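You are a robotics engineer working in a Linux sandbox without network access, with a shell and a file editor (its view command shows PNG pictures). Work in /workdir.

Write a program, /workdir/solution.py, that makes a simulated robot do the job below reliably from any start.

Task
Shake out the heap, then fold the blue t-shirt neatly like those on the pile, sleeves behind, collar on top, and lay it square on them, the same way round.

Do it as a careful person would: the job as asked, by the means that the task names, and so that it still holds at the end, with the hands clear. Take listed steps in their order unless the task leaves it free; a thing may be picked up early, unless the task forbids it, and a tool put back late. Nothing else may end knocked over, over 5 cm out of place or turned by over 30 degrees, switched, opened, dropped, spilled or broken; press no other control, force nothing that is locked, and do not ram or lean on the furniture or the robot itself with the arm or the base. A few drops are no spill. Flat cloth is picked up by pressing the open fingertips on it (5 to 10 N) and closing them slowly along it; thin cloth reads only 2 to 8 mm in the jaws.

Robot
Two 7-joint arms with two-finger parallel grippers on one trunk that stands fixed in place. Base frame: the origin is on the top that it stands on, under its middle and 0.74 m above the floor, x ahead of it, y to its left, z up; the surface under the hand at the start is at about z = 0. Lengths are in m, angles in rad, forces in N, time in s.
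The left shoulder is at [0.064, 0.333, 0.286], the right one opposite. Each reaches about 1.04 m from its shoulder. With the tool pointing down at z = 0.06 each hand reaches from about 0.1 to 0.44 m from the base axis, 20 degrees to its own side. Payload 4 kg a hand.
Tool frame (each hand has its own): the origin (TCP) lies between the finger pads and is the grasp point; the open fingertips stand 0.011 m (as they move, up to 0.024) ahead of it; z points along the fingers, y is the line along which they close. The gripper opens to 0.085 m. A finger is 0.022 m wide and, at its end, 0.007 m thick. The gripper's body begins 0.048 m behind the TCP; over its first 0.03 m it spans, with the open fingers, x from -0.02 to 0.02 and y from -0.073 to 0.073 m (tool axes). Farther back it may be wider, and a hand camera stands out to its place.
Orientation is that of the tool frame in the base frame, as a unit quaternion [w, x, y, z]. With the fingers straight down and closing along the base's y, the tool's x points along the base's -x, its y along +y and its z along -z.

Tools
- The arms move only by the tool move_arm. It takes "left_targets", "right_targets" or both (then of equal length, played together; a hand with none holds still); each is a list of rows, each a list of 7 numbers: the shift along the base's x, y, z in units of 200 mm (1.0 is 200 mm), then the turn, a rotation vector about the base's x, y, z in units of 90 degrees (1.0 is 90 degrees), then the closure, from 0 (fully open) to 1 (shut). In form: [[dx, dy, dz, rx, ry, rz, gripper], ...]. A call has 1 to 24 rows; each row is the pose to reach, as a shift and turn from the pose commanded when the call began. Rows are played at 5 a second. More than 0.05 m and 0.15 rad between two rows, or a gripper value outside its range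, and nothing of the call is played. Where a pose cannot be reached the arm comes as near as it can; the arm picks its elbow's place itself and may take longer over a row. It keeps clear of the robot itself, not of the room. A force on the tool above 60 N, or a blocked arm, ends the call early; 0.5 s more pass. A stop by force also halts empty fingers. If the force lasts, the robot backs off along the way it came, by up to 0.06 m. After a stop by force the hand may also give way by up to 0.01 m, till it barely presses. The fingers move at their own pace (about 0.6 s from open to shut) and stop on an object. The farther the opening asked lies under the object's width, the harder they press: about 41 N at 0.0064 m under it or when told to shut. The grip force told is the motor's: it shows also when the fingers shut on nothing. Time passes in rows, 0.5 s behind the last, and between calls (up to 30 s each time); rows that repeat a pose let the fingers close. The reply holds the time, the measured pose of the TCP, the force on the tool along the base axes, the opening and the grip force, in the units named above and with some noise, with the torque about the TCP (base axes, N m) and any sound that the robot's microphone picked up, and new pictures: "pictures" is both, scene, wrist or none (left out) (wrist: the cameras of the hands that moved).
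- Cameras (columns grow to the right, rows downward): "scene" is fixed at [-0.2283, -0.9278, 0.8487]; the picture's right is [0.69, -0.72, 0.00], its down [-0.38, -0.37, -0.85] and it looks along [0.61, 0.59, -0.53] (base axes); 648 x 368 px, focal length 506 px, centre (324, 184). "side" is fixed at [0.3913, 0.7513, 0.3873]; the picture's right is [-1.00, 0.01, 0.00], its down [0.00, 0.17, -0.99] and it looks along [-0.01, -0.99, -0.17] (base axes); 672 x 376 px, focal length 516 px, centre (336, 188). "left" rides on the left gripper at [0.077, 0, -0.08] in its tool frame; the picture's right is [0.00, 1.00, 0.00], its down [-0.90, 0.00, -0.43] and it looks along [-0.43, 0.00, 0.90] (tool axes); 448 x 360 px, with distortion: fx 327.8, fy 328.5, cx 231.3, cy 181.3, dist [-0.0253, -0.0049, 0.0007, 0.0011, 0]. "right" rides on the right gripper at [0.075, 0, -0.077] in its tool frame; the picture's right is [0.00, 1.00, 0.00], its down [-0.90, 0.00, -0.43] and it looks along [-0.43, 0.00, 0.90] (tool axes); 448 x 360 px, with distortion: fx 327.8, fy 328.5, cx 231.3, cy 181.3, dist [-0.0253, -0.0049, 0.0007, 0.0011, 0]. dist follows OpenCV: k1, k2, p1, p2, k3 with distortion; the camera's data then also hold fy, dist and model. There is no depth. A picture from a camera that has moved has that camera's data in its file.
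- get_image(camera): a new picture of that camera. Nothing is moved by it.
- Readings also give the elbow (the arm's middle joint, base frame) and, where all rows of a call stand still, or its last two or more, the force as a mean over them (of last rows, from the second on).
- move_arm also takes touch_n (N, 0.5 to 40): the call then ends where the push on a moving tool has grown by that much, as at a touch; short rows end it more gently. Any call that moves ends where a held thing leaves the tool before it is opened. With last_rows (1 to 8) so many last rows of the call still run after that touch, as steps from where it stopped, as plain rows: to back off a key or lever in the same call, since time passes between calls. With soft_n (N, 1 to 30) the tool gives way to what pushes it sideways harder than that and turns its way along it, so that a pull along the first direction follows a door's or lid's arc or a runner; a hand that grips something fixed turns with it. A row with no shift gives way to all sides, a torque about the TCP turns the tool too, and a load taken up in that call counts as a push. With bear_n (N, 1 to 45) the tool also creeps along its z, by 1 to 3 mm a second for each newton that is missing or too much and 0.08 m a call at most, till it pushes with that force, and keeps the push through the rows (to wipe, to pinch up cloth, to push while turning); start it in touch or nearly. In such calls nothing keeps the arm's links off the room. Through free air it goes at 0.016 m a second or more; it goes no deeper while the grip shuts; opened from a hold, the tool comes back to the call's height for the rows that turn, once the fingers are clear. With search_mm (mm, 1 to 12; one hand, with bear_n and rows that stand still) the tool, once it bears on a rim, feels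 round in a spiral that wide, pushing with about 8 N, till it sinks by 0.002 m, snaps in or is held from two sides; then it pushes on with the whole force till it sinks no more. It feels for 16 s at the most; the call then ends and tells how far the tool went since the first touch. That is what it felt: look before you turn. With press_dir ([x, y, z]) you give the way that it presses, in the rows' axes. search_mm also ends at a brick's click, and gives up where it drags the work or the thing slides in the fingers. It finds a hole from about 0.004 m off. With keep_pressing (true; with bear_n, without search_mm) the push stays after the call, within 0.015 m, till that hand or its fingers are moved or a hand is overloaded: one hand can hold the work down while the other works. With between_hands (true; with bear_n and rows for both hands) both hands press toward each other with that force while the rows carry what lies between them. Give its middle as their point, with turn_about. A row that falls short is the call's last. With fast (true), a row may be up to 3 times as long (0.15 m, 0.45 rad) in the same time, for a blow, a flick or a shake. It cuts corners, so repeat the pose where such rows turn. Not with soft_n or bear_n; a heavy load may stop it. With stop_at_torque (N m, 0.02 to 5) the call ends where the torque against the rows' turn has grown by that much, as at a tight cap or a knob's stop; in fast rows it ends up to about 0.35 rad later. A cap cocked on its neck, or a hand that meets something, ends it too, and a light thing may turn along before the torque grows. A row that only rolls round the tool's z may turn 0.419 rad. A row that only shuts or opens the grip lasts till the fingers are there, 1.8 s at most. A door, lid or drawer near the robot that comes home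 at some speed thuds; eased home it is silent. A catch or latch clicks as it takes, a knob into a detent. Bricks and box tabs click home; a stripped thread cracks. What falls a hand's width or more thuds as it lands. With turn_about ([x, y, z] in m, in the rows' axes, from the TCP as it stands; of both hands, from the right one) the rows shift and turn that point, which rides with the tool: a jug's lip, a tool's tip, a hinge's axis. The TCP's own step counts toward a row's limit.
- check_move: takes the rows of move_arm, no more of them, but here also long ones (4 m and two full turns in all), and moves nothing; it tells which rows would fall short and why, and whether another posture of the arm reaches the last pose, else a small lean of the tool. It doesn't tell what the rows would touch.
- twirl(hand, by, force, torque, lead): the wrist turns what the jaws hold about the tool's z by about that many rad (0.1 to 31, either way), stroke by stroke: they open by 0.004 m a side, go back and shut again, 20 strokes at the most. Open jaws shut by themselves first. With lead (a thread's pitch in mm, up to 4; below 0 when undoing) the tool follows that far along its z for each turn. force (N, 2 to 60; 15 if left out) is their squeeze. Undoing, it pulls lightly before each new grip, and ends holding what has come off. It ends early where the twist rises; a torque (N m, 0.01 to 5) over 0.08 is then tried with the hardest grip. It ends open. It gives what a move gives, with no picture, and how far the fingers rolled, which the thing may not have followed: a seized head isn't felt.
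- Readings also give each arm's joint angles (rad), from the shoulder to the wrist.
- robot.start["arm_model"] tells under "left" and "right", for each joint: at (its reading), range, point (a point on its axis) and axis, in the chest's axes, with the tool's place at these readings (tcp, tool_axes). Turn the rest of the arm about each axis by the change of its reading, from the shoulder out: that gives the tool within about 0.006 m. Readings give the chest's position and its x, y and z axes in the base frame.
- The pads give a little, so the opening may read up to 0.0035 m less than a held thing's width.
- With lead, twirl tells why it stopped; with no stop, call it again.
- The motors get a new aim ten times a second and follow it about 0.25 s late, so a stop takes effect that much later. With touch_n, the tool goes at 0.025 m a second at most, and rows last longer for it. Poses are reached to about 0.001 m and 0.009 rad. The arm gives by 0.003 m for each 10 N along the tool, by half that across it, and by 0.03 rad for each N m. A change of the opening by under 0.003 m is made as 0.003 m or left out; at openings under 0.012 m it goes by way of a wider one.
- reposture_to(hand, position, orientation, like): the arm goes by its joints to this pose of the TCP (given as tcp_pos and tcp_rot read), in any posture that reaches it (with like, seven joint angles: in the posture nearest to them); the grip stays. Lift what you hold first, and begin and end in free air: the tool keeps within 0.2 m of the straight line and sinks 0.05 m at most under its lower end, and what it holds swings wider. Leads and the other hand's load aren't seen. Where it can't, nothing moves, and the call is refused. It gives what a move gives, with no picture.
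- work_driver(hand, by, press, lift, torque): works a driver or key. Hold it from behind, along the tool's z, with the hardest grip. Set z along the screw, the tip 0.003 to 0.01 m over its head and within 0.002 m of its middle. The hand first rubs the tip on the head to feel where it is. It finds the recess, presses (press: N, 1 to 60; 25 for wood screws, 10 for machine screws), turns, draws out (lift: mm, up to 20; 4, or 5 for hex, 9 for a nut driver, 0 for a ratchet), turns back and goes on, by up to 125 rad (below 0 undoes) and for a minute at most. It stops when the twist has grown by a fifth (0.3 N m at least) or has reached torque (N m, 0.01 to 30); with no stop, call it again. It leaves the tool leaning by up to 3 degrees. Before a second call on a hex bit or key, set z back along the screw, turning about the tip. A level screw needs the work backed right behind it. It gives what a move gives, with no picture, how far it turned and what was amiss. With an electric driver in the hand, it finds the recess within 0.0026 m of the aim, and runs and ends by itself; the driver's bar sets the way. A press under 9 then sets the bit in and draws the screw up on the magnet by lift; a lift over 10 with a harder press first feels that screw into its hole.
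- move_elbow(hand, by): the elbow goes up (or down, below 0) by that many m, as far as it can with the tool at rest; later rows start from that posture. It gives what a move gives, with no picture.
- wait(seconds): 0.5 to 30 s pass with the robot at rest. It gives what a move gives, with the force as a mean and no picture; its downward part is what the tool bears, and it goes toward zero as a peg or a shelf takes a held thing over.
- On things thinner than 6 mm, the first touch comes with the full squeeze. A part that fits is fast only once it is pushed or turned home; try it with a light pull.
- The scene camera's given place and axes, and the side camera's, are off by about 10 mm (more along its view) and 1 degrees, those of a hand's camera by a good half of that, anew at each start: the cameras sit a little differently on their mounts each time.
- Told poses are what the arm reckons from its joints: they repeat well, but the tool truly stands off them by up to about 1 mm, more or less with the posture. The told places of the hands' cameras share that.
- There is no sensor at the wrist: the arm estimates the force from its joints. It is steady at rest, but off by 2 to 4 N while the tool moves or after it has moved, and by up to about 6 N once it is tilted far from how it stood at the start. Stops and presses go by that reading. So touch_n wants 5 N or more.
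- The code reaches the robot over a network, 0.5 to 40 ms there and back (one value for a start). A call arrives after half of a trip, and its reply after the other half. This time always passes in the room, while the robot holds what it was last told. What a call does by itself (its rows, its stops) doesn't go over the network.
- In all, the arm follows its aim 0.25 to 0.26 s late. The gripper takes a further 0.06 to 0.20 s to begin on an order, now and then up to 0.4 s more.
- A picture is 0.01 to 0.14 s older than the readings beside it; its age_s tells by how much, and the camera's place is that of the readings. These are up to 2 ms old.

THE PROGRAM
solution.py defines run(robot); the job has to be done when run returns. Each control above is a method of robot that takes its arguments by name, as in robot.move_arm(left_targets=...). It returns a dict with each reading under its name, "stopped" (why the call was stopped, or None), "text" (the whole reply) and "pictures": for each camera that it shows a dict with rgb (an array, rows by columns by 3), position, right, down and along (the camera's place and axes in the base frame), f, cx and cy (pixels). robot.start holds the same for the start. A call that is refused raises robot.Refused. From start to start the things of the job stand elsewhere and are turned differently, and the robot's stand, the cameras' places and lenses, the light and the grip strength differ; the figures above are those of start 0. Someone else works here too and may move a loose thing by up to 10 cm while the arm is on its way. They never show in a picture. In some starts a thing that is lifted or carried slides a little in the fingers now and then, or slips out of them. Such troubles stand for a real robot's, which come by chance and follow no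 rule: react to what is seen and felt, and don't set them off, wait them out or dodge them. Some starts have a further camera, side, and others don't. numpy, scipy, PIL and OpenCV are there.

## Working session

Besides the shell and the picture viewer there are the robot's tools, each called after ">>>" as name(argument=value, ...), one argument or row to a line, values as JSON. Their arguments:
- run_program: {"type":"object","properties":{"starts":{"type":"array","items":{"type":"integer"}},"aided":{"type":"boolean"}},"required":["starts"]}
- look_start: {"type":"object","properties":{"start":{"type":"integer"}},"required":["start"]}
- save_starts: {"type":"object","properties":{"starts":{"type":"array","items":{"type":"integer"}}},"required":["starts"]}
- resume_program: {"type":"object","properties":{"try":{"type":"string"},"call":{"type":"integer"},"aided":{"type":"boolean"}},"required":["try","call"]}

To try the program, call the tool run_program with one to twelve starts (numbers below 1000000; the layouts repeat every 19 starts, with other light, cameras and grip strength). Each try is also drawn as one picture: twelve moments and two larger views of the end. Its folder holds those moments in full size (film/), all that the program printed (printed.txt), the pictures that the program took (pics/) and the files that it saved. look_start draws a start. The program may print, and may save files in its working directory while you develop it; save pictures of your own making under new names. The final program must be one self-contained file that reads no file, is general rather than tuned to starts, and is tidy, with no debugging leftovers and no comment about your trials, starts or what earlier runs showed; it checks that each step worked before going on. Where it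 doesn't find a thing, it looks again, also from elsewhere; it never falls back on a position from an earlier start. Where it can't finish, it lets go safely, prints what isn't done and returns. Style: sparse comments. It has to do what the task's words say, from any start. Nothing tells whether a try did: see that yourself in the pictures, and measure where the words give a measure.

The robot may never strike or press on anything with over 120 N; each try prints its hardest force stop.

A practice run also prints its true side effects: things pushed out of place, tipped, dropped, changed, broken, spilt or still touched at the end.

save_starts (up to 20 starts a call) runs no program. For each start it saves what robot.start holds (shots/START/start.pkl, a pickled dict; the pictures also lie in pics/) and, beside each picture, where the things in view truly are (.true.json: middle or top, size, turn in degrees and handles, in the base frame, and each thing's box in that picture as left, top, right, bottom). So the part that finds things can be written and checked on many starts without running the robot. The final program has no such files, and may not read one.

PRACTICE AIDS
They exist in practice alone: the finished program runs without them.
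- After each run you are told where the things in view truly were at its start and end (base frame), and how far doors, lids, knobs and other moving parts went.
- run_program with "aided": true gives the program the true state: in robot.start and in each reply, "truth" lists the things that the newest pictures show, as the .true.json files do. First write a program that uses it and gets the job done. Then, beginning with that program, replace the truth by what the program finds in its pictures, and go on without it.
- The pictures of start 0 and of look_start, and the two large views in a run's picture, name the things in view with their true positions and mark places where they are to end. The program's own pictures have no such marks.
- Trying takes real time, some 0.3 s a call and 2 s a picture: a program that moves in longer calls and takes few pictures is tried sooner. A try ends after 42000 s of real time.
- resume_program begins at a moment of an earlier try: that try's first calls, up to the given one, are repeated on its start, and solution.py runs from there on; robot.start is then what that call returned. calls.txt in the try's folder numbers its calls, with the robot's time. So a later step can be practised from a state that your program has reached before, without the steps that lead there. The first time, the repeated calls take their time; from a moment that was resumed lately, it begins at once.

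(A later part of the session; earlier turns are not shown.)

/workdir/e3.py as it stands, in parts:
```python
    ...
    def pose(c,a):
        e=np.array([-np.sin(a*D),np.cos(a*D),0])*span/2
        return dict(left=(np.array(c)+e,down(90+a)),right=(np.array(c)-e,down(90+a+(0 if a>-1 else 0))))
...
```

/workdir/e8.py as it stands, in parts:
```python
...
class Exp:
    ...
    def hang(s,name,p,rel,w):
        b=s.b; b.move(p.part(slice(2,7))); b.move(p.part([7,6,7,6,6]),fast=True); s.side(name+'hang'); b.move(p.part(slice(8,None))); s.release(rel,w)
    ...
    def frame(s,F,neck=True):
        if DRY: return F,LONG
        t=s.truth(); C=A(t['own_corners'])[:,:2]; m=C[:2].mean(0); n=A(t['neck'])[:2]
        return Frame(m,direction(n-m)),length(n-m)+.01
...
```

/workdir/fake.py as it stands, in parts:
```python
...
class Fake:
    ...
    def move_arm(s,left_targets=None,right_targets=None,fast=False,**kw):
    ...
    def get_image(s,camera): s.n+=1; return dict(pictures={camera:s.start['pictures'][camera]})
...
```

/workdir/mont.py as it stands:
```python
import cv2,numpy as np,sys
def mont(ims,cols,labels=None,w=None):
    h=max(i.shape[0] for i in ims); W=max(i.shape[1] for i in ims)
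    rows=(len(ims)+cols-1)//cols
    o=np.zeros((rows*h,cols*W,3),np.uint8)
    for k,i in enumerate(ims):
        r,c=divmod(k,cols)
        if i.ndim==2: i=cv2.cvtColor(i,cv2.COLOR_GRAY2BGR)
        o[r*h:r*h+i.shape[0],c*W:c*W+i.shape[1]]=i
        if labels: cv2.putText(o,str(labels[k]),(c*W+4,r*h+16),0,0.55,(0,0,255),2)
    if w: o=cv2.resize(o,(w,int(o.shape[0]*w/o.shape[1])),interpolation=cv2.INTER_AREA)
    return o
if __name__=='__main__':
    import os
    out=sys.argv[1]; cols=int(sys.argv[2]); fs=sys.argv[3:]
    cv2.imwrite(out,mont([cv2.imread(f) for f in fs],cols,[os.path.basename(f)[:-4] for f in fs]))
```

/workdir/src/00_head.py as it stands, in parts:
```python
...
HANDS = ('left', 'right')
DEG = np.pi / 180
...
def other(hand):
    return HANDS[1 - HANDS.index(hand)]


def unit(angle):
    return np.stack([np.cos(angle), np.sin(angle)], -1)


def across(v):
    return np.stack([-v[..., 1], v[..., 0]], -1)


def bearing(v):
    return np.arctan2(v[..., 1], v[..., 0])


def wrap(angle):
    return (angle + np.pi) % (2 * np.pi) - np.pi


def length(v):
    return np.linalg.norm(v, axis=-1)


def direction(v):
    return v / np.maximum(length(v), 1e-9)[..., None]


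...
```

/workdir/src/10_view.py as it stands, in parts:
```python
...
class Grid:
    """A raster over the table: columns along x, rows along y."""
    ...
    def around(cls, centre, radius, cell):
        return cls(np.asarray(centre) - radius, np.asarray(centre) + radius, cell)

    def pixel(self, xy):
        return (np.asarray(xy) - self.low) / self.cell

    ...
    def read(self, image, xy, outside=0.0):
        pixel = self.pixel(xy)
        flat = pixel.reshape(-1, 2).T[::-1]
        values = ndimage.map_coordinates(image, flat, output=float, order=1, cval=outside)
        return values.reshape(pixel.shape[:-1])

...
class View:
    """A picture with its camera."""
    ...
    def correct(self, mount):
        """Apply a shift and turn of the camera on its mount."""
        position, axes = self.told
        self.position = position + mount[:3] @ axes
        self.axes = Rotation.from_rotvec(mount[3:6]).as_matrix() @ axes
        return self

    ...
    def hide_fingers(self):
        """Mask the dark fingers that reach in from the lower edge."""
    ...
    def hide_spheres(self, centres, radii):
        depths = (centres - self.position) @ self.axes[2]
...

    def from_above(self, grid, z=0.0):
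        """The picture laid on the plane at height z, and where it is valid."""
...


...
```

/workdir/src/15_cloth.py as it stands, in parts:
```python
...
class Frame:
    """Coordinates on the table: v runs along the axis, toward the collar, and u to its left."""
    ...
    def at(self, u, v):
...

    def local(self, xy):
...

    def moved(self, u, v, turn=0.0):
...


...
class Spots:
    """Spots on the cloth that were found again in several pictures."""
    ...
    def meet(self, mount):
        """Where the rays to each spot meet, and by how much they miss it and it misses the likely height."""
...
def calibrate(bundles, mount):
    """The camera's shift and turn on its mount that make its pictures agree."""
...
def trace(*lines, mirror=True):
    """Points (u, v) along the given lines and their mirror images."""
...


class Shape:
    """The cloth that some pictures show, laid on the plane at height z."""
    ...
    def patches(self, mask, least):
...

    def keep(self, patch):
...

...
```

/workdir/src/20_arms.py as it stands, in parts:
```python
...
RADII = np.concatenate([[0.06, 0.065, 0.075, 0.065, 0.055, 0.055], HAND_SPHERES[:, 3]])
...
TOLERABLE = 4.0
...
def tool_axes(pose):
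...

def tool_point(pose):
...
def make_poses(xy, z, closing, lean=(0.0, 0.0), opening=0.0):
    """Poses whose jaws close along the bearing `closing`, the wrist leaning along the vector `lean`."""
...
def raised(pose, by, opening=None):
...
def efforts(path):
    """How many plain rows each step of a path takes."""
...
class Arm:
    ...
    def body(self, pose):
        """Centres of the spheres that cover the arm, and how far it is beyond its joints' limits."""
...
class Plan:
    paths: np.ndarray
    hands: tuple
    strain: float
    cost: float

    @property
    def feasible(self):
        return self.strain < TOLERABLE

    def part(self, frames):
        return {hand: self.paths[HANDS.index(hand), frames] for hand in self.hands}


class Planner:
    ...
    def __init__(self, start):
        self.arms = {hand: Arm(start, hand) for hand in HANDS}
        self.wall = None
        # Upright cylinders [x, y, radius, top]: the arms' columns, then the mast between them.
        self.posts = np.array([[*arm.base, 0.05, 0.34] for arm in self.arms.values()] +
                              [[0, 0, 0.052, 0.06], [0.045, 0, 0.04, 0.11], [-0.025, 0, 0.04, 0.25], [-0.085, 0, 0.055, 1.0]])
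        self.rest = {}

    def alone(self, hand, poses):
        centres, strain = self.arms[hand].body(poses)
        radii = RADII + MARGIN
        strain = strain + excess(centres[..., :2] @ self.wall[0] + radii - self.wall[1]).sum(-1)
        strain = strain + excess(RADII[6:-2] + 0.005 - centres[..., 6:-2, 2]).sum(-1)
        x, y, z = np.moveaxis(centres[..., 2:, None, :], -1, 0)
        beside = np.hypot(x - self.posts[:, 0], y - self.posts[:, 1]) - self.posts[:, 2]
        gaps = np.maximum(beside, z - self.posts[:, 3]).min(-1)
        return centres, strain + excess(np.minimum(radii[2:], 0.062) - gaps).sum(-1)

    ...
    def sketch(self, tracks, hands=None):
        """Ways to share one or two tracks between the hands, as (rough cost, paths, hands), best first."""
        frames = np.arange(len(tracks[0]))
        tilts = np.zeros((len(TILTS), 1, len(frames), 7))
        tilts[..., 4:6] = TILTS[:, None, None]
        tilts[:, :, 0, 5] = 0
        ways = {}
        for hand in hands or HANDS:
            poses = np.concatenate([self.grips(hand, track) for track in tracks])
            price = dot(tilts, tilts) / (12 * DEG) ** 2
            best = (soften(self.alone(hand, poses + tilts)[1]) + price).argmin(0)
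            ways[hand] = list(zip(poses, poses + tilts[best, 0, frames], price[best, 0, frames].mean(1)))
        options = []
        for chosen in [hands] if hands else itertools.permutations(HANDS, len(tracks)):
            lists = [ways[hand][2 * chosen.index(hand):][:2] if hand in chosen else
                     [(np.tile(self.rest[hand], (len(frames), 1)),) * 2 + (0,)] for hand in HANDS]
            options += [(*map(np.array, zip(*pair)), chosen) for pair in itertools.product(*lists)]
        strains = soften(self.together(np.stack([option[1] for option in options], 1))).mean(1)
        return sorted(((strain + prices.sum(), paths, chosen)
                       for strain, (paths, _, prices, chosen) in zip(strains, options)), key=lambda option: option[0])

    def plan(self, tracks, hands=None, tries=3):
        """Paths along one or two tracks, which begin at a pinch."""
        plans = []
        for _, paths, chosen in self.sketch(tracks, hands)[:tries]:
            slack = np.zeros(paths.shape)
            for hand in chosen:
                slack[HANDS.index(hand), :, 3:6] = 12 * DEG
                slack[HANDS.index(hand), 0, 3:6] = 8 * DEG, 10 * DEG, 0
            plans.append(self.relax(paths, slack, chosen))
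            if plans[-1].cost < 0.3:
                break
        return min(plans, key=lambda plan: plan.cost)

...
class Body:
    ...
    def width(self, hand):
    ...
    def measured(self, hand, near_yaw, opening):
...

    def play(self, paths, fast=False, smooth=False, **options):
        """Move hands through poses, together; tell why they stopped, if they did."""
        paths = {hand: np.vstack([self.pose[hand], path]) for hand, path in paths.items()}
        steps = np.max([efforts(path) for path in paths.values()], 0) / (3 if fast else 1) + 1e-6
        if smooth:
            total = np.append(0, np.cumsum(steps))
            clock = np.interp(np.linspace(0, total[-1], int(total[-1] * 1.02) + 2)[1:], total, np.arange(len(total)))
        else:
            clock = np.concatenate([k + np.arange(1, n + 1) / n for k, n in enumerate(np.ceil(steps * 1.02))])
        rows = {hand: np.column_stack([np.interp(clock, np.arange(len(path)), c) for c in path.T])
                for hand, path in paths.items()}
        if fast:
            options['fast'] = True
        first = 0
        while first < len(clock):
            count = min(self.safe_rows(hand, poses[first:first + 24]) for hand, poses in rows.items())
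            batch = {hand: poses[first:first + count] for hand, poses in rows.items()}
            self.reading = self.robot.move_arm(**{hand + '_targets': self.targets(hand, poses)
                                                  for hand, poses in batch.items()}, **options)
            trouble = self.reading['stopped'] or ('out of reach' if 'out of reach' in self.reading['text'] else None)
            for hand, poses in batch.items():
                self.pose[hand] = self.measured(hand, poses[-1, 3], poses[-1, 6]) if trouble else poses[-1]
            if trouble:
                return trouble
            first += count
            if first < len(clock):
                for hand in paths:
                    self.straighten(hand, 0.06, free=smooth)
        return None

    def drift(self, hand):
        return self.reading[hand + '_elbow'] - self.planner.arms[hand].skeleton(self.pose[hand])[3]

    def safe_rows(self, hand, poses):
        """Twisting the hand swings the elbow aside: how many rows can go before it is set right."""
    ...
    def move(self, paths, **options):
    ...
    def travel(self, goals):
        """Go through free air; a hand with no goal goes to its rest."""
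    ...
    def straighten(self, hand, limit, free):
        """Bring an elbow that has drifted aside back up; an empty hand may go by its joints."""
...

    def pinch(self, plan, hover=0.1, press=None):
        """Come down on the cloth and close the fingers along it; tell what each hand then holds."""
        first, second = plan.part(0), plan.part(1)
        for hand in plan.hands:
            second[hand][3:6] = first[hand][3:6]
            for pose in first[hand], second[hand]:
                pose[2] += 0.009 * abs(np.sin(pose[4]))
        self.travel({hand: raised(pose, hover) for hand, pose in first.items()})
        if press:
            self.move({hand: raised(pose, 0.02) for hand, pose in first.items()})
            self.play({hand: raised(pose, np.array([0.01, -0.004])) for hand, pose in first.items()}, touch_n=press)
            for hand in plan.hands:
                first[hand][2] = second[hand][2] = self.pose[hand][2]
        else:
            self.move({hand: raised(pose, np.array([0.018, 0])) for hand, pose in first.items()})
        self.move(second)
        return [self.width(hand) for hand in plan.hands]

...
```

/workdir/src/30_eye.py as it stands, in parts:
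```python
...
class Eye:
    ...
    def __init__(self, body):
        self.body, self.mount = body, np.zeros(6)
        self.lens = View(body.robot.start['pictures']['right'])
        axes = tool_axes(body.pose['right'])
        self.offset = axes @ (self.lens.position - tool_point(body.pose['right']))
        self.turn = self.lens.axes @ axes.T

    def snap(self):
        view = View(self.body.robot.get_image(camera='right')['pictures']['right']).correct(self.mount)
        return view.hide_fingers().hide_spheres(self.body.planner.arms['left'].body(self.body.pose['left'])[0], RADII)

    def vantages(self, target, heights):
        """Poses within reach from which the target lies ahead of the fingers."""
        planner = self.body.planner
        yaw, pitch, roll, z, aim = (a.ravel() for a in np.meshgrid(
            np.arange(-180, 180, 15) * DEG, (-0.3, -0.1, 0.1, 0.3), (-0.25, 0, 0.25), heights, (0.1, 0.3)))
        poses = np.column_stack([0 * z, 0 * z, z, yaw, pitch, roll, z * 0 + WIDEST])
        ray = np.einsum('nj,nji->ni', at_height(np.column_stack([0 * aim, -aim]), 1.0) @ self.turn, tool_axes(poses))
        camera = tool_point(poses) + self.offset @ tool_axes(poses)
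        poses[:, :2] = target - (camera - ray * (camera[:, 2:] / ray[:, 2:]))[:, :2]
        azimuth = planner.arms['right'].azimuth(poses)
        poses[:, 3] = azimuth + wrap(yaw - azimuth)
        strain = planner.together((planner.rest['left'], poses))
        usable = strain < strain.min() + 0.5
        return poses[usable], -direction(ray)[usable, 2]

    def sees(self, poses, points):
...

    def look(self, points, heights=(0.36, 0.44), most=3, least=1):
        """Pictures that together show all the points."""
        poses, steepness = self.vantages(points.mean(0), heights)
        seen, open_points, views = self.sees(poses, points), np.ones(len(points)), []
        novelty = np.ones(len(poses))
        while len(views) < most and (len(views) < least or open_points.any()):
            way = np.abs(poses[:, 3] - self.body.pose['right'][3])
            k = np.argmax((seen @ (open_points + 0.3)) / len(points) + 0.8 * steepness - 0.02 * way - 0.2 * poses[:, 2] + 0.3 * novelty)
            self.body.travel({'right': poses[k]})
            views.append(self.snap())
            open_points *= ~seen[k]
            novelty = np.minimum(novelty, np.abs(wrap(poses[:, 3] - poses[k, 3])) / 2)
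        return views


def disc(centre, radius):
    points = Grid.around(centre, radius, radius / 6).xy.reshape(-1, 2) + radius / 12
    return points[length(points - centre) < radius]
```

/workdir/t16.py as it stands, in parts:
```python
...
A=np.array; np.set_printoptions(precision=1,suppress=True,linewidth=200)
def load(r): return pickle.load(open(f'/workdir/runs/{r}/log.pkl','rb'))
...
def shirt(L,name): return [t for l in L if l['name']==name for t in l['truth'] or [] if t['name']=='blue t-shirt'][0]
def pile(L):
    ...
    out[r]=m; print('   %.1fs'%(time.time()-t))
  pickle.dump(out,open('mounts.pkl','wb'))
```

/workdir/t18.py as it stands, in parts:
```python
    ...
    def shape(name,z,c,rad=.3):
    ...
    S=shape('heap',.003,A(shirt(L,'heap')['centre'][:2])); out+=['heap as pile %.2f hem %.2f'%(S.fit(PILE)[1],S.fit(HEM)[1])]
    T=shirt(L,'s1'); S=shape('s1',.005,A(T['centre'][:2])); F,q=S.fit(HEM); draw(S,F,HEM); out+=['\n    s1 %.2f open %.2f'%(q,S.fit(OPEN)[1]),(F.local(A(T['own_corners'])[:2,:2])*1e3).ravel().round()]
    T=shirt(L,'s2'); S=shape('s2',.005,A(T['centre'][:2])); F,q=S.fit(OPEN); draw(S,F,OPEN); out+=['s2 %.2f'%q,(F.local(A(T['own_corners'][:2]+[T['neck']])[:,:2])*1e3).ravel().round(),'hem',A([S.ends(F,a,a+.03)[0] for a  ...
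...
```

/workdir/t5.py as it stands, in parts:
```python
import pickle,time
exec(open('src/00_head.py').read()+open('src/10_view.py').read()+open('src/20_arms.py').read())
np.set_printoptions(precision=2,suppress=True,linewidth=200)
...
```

```bash
cd /workdir && grep -h PLAN runs/012_*/log.txt | awk '{for(i=1;i<=NF;i++) if($i=="strain" && $(i+1)>0.5) print}' | cut -c1-140; cp -r src src_e8; python3 - <<'E'
s=open('src/20_arms.py').read()
s=s.replace("[[*arm.base, 0.05, 0.34] for arm","[[*arm.base, 0.057, 0.34] for arm").replace("np.minimum(radii[2:], 0.062)","np.minimum(radii[2:], 0.057)")
s=s.replace("        tilts[:, :, 0, 5] = 0\n","        tilts[:, :, tracks[0][:, 2] < 0.005, 5] = 0\n")
s=s.replace('"""Paths along one or two tracks, which begin at a pinch."""','"""Paths along one or two tracks; where the fingertips press, both stay level."""')
s=s.replace("slack[HANDS.index(hand), 0, 3:6] = 8 * DEG, 10 * DEG, 0","slack[HANDS.index(hand), tracks[0][:, 2] < 0.005, 3:6] = 8 * DEG, 10 * DEG, 0")
s=s.replace('''    @property
    def feasible(self):
        return self.strain < TOLERABLE

''','')
a=s.index("    def play(self"); b=s.index("    def drift(self")
s=s[:a]+'''    def play(self, paths, fast=False, smooth=False, patience=2, **options):
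        """Move hands through poses, together; tell why they stopped, if they did."""
        paths = {hand: np.vstack([self.pose[hand], path]) for hand, path in paths.items()}
        steps = np.max([efforts(path) for path in paths.values()], 0) / (3 if fast else 1) + 1e-6
        if smooth:
            total = np.append(0, np.cumsum(steps))
            clock = np.interp(np.linspace(0, total[-1], int(total[-1] * 1.02) + 2)[1:], total, np.arange(len(total)))
        else:
            clock = np.concatenate([k + np.arange(1, n + 1) / n for k, n in enumerate(np.ceil(steps * 1.02))])
        rows = {hand: np.column_stack([np.interp(clock, np.arange(len(path)), c) for c in path.T])
                for hand, path in paths.items()}
        while True:
            count = min(self.safe_rows(hand, poses[:24]) for hand, poses in rows.items())
            targets = {hand + '_targets': self.targets(hand, poses[:count]) for hand, poses in rows.items()}
            self.reading = self.robot.move_arm(**targets, **options, **({'fast': True} if fast else {}))
            stopped, short = self.reading['stopped'], 'out of reach' in self.reading['text']
            for hand, poses in rows.items():
                aim = poses[count - 1]
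                self.pose[hand] = self.measured(hand, aim[3], aim[6]) if stopped or short else aim
            if stopped:
                return stopped
            if short:
                return self.catch_up({hand: poses[count - 1:] for hand, poses in rows.items()}, patience, **options)
            rows = {hand: poses[count:] for hand, poses in rows.items() if count < len(poses)}
            if not rows:
                return None
            for hand in rows:
                self.straighten(hand, 0.06, free=smooth)

    def catch_up(self, rows, patience, **options):
        """After a pose that fell short, set the elbows right and go on."""
        if not patience:
            missed = max(length(poses[-1, :3] - self.pose[hand][:3]) for hand, poses in rows.items())
            return 'out of reach' if missed > 0.012 else None
        for hand in HANDS:
            self.straighten(hand, 0.02, free=False)
        return self.play(rows, patience=patience - 1, **options)

'''+s[b:]
a=s.index("    def pinch(self")
s=s[:a]+'''    def holds(self, hand):
        return self.pose[hand][6] == 0 and self.width(hand) > 0.0012

    def pinch(self, plan):
        """From above the cloth, press the open fingertips on it and close them along it."""
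        paths = plan.part([1, 1, 2])
        for poses in paths.values():
            poses[2, 3:6] = poses[0, 3:6]
            poses[:, 2] += np.array([0.018, 0, 0]) + 0.009 * abs(np.sin(poses[0, 4]))
        self.move({hand: poses[:2] for hand, poses in paths.items()})
        self.move({hand: poses[2] for hand, poses in paths.items()})

    def release(self, ends):
        """Open the fingers, draw back along them and rise; `ends` gives the opened and the risen pose."""
        opening, leaving = {}, {}
        for hand, (opened, risen) in ends.items():
            held = self.pose[hand].copy()
            opened = np.concatenate([opened[:3], held[3:6], opened[6:]])
            held[2] = opened[2] = opened[2] + opened[6] / 2 * abs(np.sin(held[5])) + 0.009 * abs(np.sin(held[4]))
            opening[hand] = np.linspace(held, opened, 3)
            leaving[hand] = [raised(opened - np.append(0.03 * tool_axes(opened)[2], np.zeros(4)), 0.01), risen]
        self.play(opening)
        self.play(leaving)
'''
open('src/20_arms.py','w').write(s)

s=open('src/30_eye.py').read()
s=s.replace("self.body, self.mount = body, np.zeros(6)","self.body, self.mount, self.bundles = body, np.zeros(6), []")
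a=s.index("    def snap(self"); b=s.index("    def vantages")
s=s[:a]+'''    def view(self, picture, hand):
        beside = self.body.planner.arms[other(hand)].body(self.body.pose[other(hand)])[0]
        view = View(picture).correct(self.mount * (hand == 'right'))
        return view.hide_fingers().hide_spheres(beside, RADII)

    def snap(self, hand='right'):
        return self.view(self.body.robot.get_image(camera=hand)['pictures'][hand], hand)

    def learn(self, views, centre, z, doubt):
        """Refine the camera's mount on cloth at about height z; tell the height found, if any."""
        spots = Spots(views, centre, z, doubt, reach=0.015 if self.bundles else 0.035)
        if len(spots.found) < 10:
            return None
        self.bundles.append(spots)
        self.mount = calibrate(self.bundles, self.mount)
        return np.median(spots.meet(self.mount)[0][:, 2])

'''+s[b:]
a=s.index("    def look(self"); b=s.index("def disc")
s=s[:a]+'''    def look(self, points, heights=(0.36, 0.44), most=3, least=1, apart=0.0):
        """Pictures that together show all the points; the last may stand apart, to tell heights."""
        poses, steepness = self.vantages(points.mean(0), heights)
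        cameras = tool_point(poses) + self.offset @ tool_axes(poses)
        seen, unseen, views = self.sees(poses, points), np.ones(len(points)), []
        novelty, merit = np.ones(len(poses)), 0.8 * steepness - 0.2 * poses[:, 2]
        for _ in range(most + 2):
            if len(views) == most or len(views) >= least and not unseen.any():
                break
            score = merit + seen @ (unseen + 0.3) / len(points) + 0.3 * novelty
            if apart and len(views) == most - 1:
                score += np.minimum(length((cameras - views[0].position)[:, :2]) / apart, 1)
            k = np.argmax(score - 0.02 * np.abs(poses[:, 3] - self.body.pose['right'][3]))
            novelty = np.minimum(novelty, np.abs(wrap(poses[:, 3] - poses[k, 3])) / 2)
            try:
                self.body.travel({'right': poses[k]})
            except Blocked:
                merit[np.abs(poses[:, 3] - poses[k, 3]) < 0.6] -= 1
                continue
            views.append(self.snap())
            unseen *= ~seen[k]
        return views


'''+s[b:]
open('src/30_eye.py','w').write(s)
E
cat > src/40_tracks.py <<'E'
# ---------------------------------------------------------------- the shirt and its handling
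# The shirt's frame has its origin in the middle of the hem; the pile's in its own middle.

BODY_HALF, BODY_LENGTH, SLEEVE_SPAN, SLEEVE_LINE = 0.143, 0.385, 0.42, 0.27
SIDE = [(0.145, 0.025), (0.146, 0.2)]
COLLAR = [(0, 0.374), (0.025, 0.375), (0.048, 0.385), (0.068, 0.371)]
SHOULDER = [(0.068, 0.371), (0.14, 0.339)]
HEM_OUTLINE = trace([(0, 0), (BODY_HALF, 0), (0.146, 0.16)])
OPEN_OUTLINE = trace(SIDE, COLLAR, SHOULDER)
LEFT_OUTLINE = np.vstack([trace(COLLAR), trace(SIDE, SHOULDER, mirror=False)])
PILE_OUTLINE = trace([(0, 0.086), (0.02, 0.087), (0.045, 0.094), (0.057, 0.084), (0.083, 0.066),
                      (0.082, -0.077), (0.073, -0.088), (0.04, -0.094), (0, -0.096)])
PILE_HALF = np.array([0.085, 0.096])
OPEN_AREA = trace([(0, 0), (BODY_HALF, 0), (BODY_HALF, 0.2), (0.175, 0.24), (0.175, 0.32), (0.05, BODY_LENGTH)],
                  [(0, 0.1), (0.07, 0.1)], [(0, 0.25), (0.07, 0.25)])[::4]
HUNG_AREA = trace([(0, -0.02), (BODY_HALF, -0.02), (BODY_HALF, 0.2), (0.2, SLEEVE_LINE), (0, 0.28)])[::4]

PRESSED, PINCH = -0.001, 0.04
# The second fold drags the shirt and so unrolls the first a little; both open again while they hang.
FOLDS = {-1: dict(line=(0.06, 0.06), lift=0.125, back=0.125, pull=0.008),
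         1: dict(line=(0.074, 0.072), lift=0.105, back=0.11, pull=0.012)}
HALFWAY, HALF_GRIP, HALF_PINCH, HALF_LEAD, FIRST_LEAD, SHOULDER_LINE = 0.186, 0.053, 0.05, 0.03, 0.05, 0.333
RISE, DIP, LAY = slice(3, 8), 8, slice(9, 13)


def track(pinch, held, opened, hover=0.1):
    """All poses of one hand: above the cloth, on it, shut, holding it, opened and risen."""
    return np.vstack([raised(pinch, np.array([hover, 0])), raised(pinch, 0, 0), held, opened, raised(opened, 0.08)])


def drape(pinches, end, span, drop, lead, base=0.0, upright=False, lean=(0, 0), splay=(0, 0), smooth=False):
    """Lift the cloth by two pinches and lay it down, moving along the axis of `end` up to its origin.

    The first pinch ends on the left. `drop` is how far the cloth hangs, `lead` how far it is drawn along.
    """
    middle, chord = pinches[:, :2].mean(0), pinches[0, :2] - pinches[1, :2]
    turn = wrap(bearing(across(end.axis)) - bearing(chord))
    top = base + drop + (0.04 if upright else 0.07)
    if upright:
        share, rise = [0, 0, 0.33, 0.67, 1], [0.06, drop + 0.03, top, top, top]
    else:
        share, rise = [0, 0.12, 0.4, 0.7, 1], [0.05, 0.14, 0.6 * top + 0.05, 0.9 * top, top]
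    share, finish = np.array(share + [1] * 5), 0.022 if upright else 0.012
    heights = np.concatenate([rise, [top - 0.08], base + np.array([drop + 0.025, 0.55 * drop, finish + 0.038, finish])])
    laid = drop + lead - np.array([drop + lead] * 7 + [0.45 * drop, 0.025, 0])
    middles = middle + np.outer(share, end.at(0, -drop - lead) - middle) + np.outer(laid, end.axis)
    outward = unit(bearing(chord) + share * turn)
    halves = outward * (length(chord) + share * (span - length(chord)))[:, None] / 2
    tracks = []
    for pinch, sign, ahead, aside in zip(pinches, (1, -1), lean, splay):
        closing = pinch[3] - np.pi / 2
        squaring = wrap(2 * (bearing(end.axis) - closing - turn)) / 2
        leaning = np.outer([0] * 7 + [0.4, 0.9, 1], ahead * end.axis) + sign * aside * outward
        held = make_poses(middles + sign * halves, heights, closing + share * (turn + squaring), leaning)
        opened = raised(held[-1], -finish if smooth else 0.002, pinch[6] if smooth else 0.035)
        opened[:2] += smooth * pinch[6] / 2 * end.axis
        first = make_poses(pinch[:2], pinch[2], closing, sign * aside * outward[0], pinch[6])
        tracks.append(track(first, held, opened, hover=0.12))
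    return tracks


def end_pinches(shape):
    """Pinches at the two ends of a heap that lie farthest apart; the first has the heap's bulk to its left."""
    points, distance = shape.points, shape.grid.distance(shape.mask)
    hull = cv2.convexHull(points.astype(np.float32))[:, 0]
    spans = length(hull[:, None] - hull)
    ends = hull[list(np.unravel_index(spans.argmax(), spans.shape))]
    if (points.mean(0) - ends[0]) @ across(ends[0] - ends[1]) < 0:
        ends = ends[::-1]
    pinches = []
    for end, outward in zip(ends, direction(ends - ends[::-1])):
        twists = np.arange(-30, 31, 10) * DEG
        closings = bearing(outward) + np.pi / 2 + twists
        places = points[length(points - end) < 0.07]
        tips = np.stack([a * PINCH / 2 * unit(closings) + b * across(unit(closings)) for a in (1, -1) for b in (0.005, -0.005)])
        bare = np.maximum(shape.grid.read(distance, places[:, None, None] + tips, outside=1).max(1) + 0.002, 0)
        costs = length(places - end)[:, None] - 0.5 * (places @ outward)[:, None] + 6 * bare + 0.006 * np.abs(twists)
        place, twist = np.unravel_index(costs.argmin(), costs.shape)
        pinches.append(make_poses(places[place], PRESSED, closings[twist], opening=PINCH))
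    return np.array(pinches)


def sleeve_tracks(pinches, place):
    return drape(pinches, place.moved(0, SLEEVE_LINE), SLEEVE_SPAN, SLEEVE_LINE, FIRST_LEAD)


def hem_tracks(hem, place, flip=False, inset=0.027):
    u = 0.124 * np.array([1, -1] if flip else [-1, 1])
    pinches = make_poses(hem.at(u, inset + 0 * u), PRESSED, bearing(hem.axis), opening=PINCH)
    gathered = inset + PINCH / 2
    return drape(pinches, place.moved(0, gathered, np.pi), 2 * abs(u[0]) + 0.005, BODY_LENGTH - gathered, 0.04, smooth=True)


def side_tracks(frame, side, hem=0.0):
    """Lift a side along its fold line and lay it back on its own flap, which so comes to lie behind."""
    fold = FOLDS[side]
    way = np.array([0.3, 0.6, 0.85, 1])
    out = np.concatenate([[-0.015], -fold['back'] * np.array([0.6, 1]), way * (fold['back'] + fold['pull']) - fold['back']])
    z = fold['lift'] * np.array([0, 0.8, 1, 0.66, 0.33, 0.06, 0]) + [0.03, 0, 0, 0.004, 0.008, 0.011, 0.011]
    closing, tracks = bearing(across(frame.axis)), []
    for u, v, taut in zip(fold['line'], (hem + 0.022, SHOULDER_LINE), (-0.004, 0.004)):
        held = make_poses(frame.at(side * (u + out), v + taut + 0 * out), z, closing)
        pinch = make_poses(frame.at(side * u, v), PRESSED, closing, opening=PINCH)
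        tracks.append(track(pinch, held, raised(held[-1], 0.002, 0.03)))
    return tracks


def stack_tracks(frame, pile, top, lean, splay):
    """Lift the strip across its middle, so that it halves itself, and lay it on the pile with the hem below."""
    u = HALF_GRIP * np.array([-1, 1])
    pinches = make_poses(frame.at(u, HALFWAY + 0 * u), PRESSED, bearing(frame.axis), opening=HALF_PINCH)
    end = pile.moved(0, HALF_PINCH / 2 - 0.103, np.pi)
    return drape(pinches, end, 2 * HALF_GRIP + 0.006, 0.175, HALF_LEAD, top, True, (10 * DEG, lean), (8 * DEG, splay))


E
cat > t19.py <<'E'
from t16 import *
exec(open('src/20_arms.py').read()+open('src/40_tracks.py').read())
M=pickle.load(open('mounts.pkl','rb')); ims=[]
for r in R:
    L=load(r); T=shirt(L,'heap'); C=A(T['own_corners'])[:,:2]; g=Grid.around(T['centre'][:2],.2,.002)
    V=[v.correct(M[r]) for v in views(L,'heap')]
    S=Shape(V[:1],g,.005); S.keep(S.patches(S.mask,.008)[0]); p=end_pinches(S)
    rot=bearing(C[3]-C[2])-bearing(A([.475-.518,-.155+.349])); back=lambda q:A([.518,-.349])+Frame(C[2],unit(rot)).local(q)[::-1]
    print(r,[(back(q[:2])*1e3).round() for q in p],[round(wrap(2*(q[3]-np.pi/2-rot))/2/DEG) for q in p])
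    g2=Grid.around(T['centre'][:2],.15,.001); im=np.ascontiguousarray(V[0].from_above(g2,.005)[0].clip(0,255).astype('u1')[...,::-1])
    for k,q in enumerate(p):
        c=unit(q[3]-np.pi/2)
        for a in(1,-1): cv2.line(im,*[tuple(g2.pixel(q[:2]+a*.02*c+b*across(c)).round().astype(int)) for b in(.011,-.011)],[(0,0,255),(0,255,0)][k],2)
    ims.append(im)
cv2.imwrite('v/a.png',mont(ims,6,R))
E
python3 t19.py
```

```text
PLAN s1 ('left', 'right') cost 1.0 strain 0.6 pitch [-1.  0. 14. 20.  2.  0.  0. -0.]
PLAN s1 ('left', 'right') cost 0.8 strain 0.6 pitch [-2.  0.  3.  0.  2.  0. -7. 21.]
PLAN s1 ('left', 'right') cost 3.2 strain 3.2 pitch [-17.   0.  13.  19. -19.   0.   0.   0.]
PLAN s1 ('left', 'right') cost 9.2 strain 8.7 pitch [ 30.   0. -15.   4. -39.   0.  -3.   5.]
PLAN s1 ('left', 'right') cost 4.1 strain 6.9 pitch [-27.   0.  -0.  -0. -26.   0.  -0.   0.]
PLAN s1 ('left', 'right') cost 3.9 strain 3.0 pitch [ 10.   0. -11. -11.  15.   0.  17. -20.]
PLAN s1 ('right', 'left') cost 3.9 strain 1.0 pitch [ -9.   0.  -8.  -4. -10.   0.   1.  -5.]
012_start456 [array([ 455., -156.]), array([ 513., -336.])] [13, 23]
012_start210 [array([ 456., -159.]), array([ 503., -344.])] [14, -16]
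012_start251 [array([ 455., -151.]), array([ 516., -345.])] [12, 22]
012_start195 [array([ 454., -158.]), array([ 503., -342.])] [13, -17]
012_start216 [array([ 454., -151.]), array([ 516., -343.])] [14, 24]
012_start198 [array([ 454., -154.]), array([ 502., -347.])] [23, -17]
012_start200 [array([ 456., -153.]), array([ 519., -340.])] [14, 24]
012_start202 [array([ 455., -152.]), array([ 517., -337.])] [13, 23]
012_start205 [array([ 453., -154.]), array([ 516., -338.])] [14, 24]
012_start208 [array([ 455., -155.]), array([ 517., -339.])] [14, 34]
012_start475 [array([ 453., -156.]), array([ 515., -340.])] [14, 24]
012_start494 [array([ 457., -152.]), array([ 515., -344.])] [12, 22]
```

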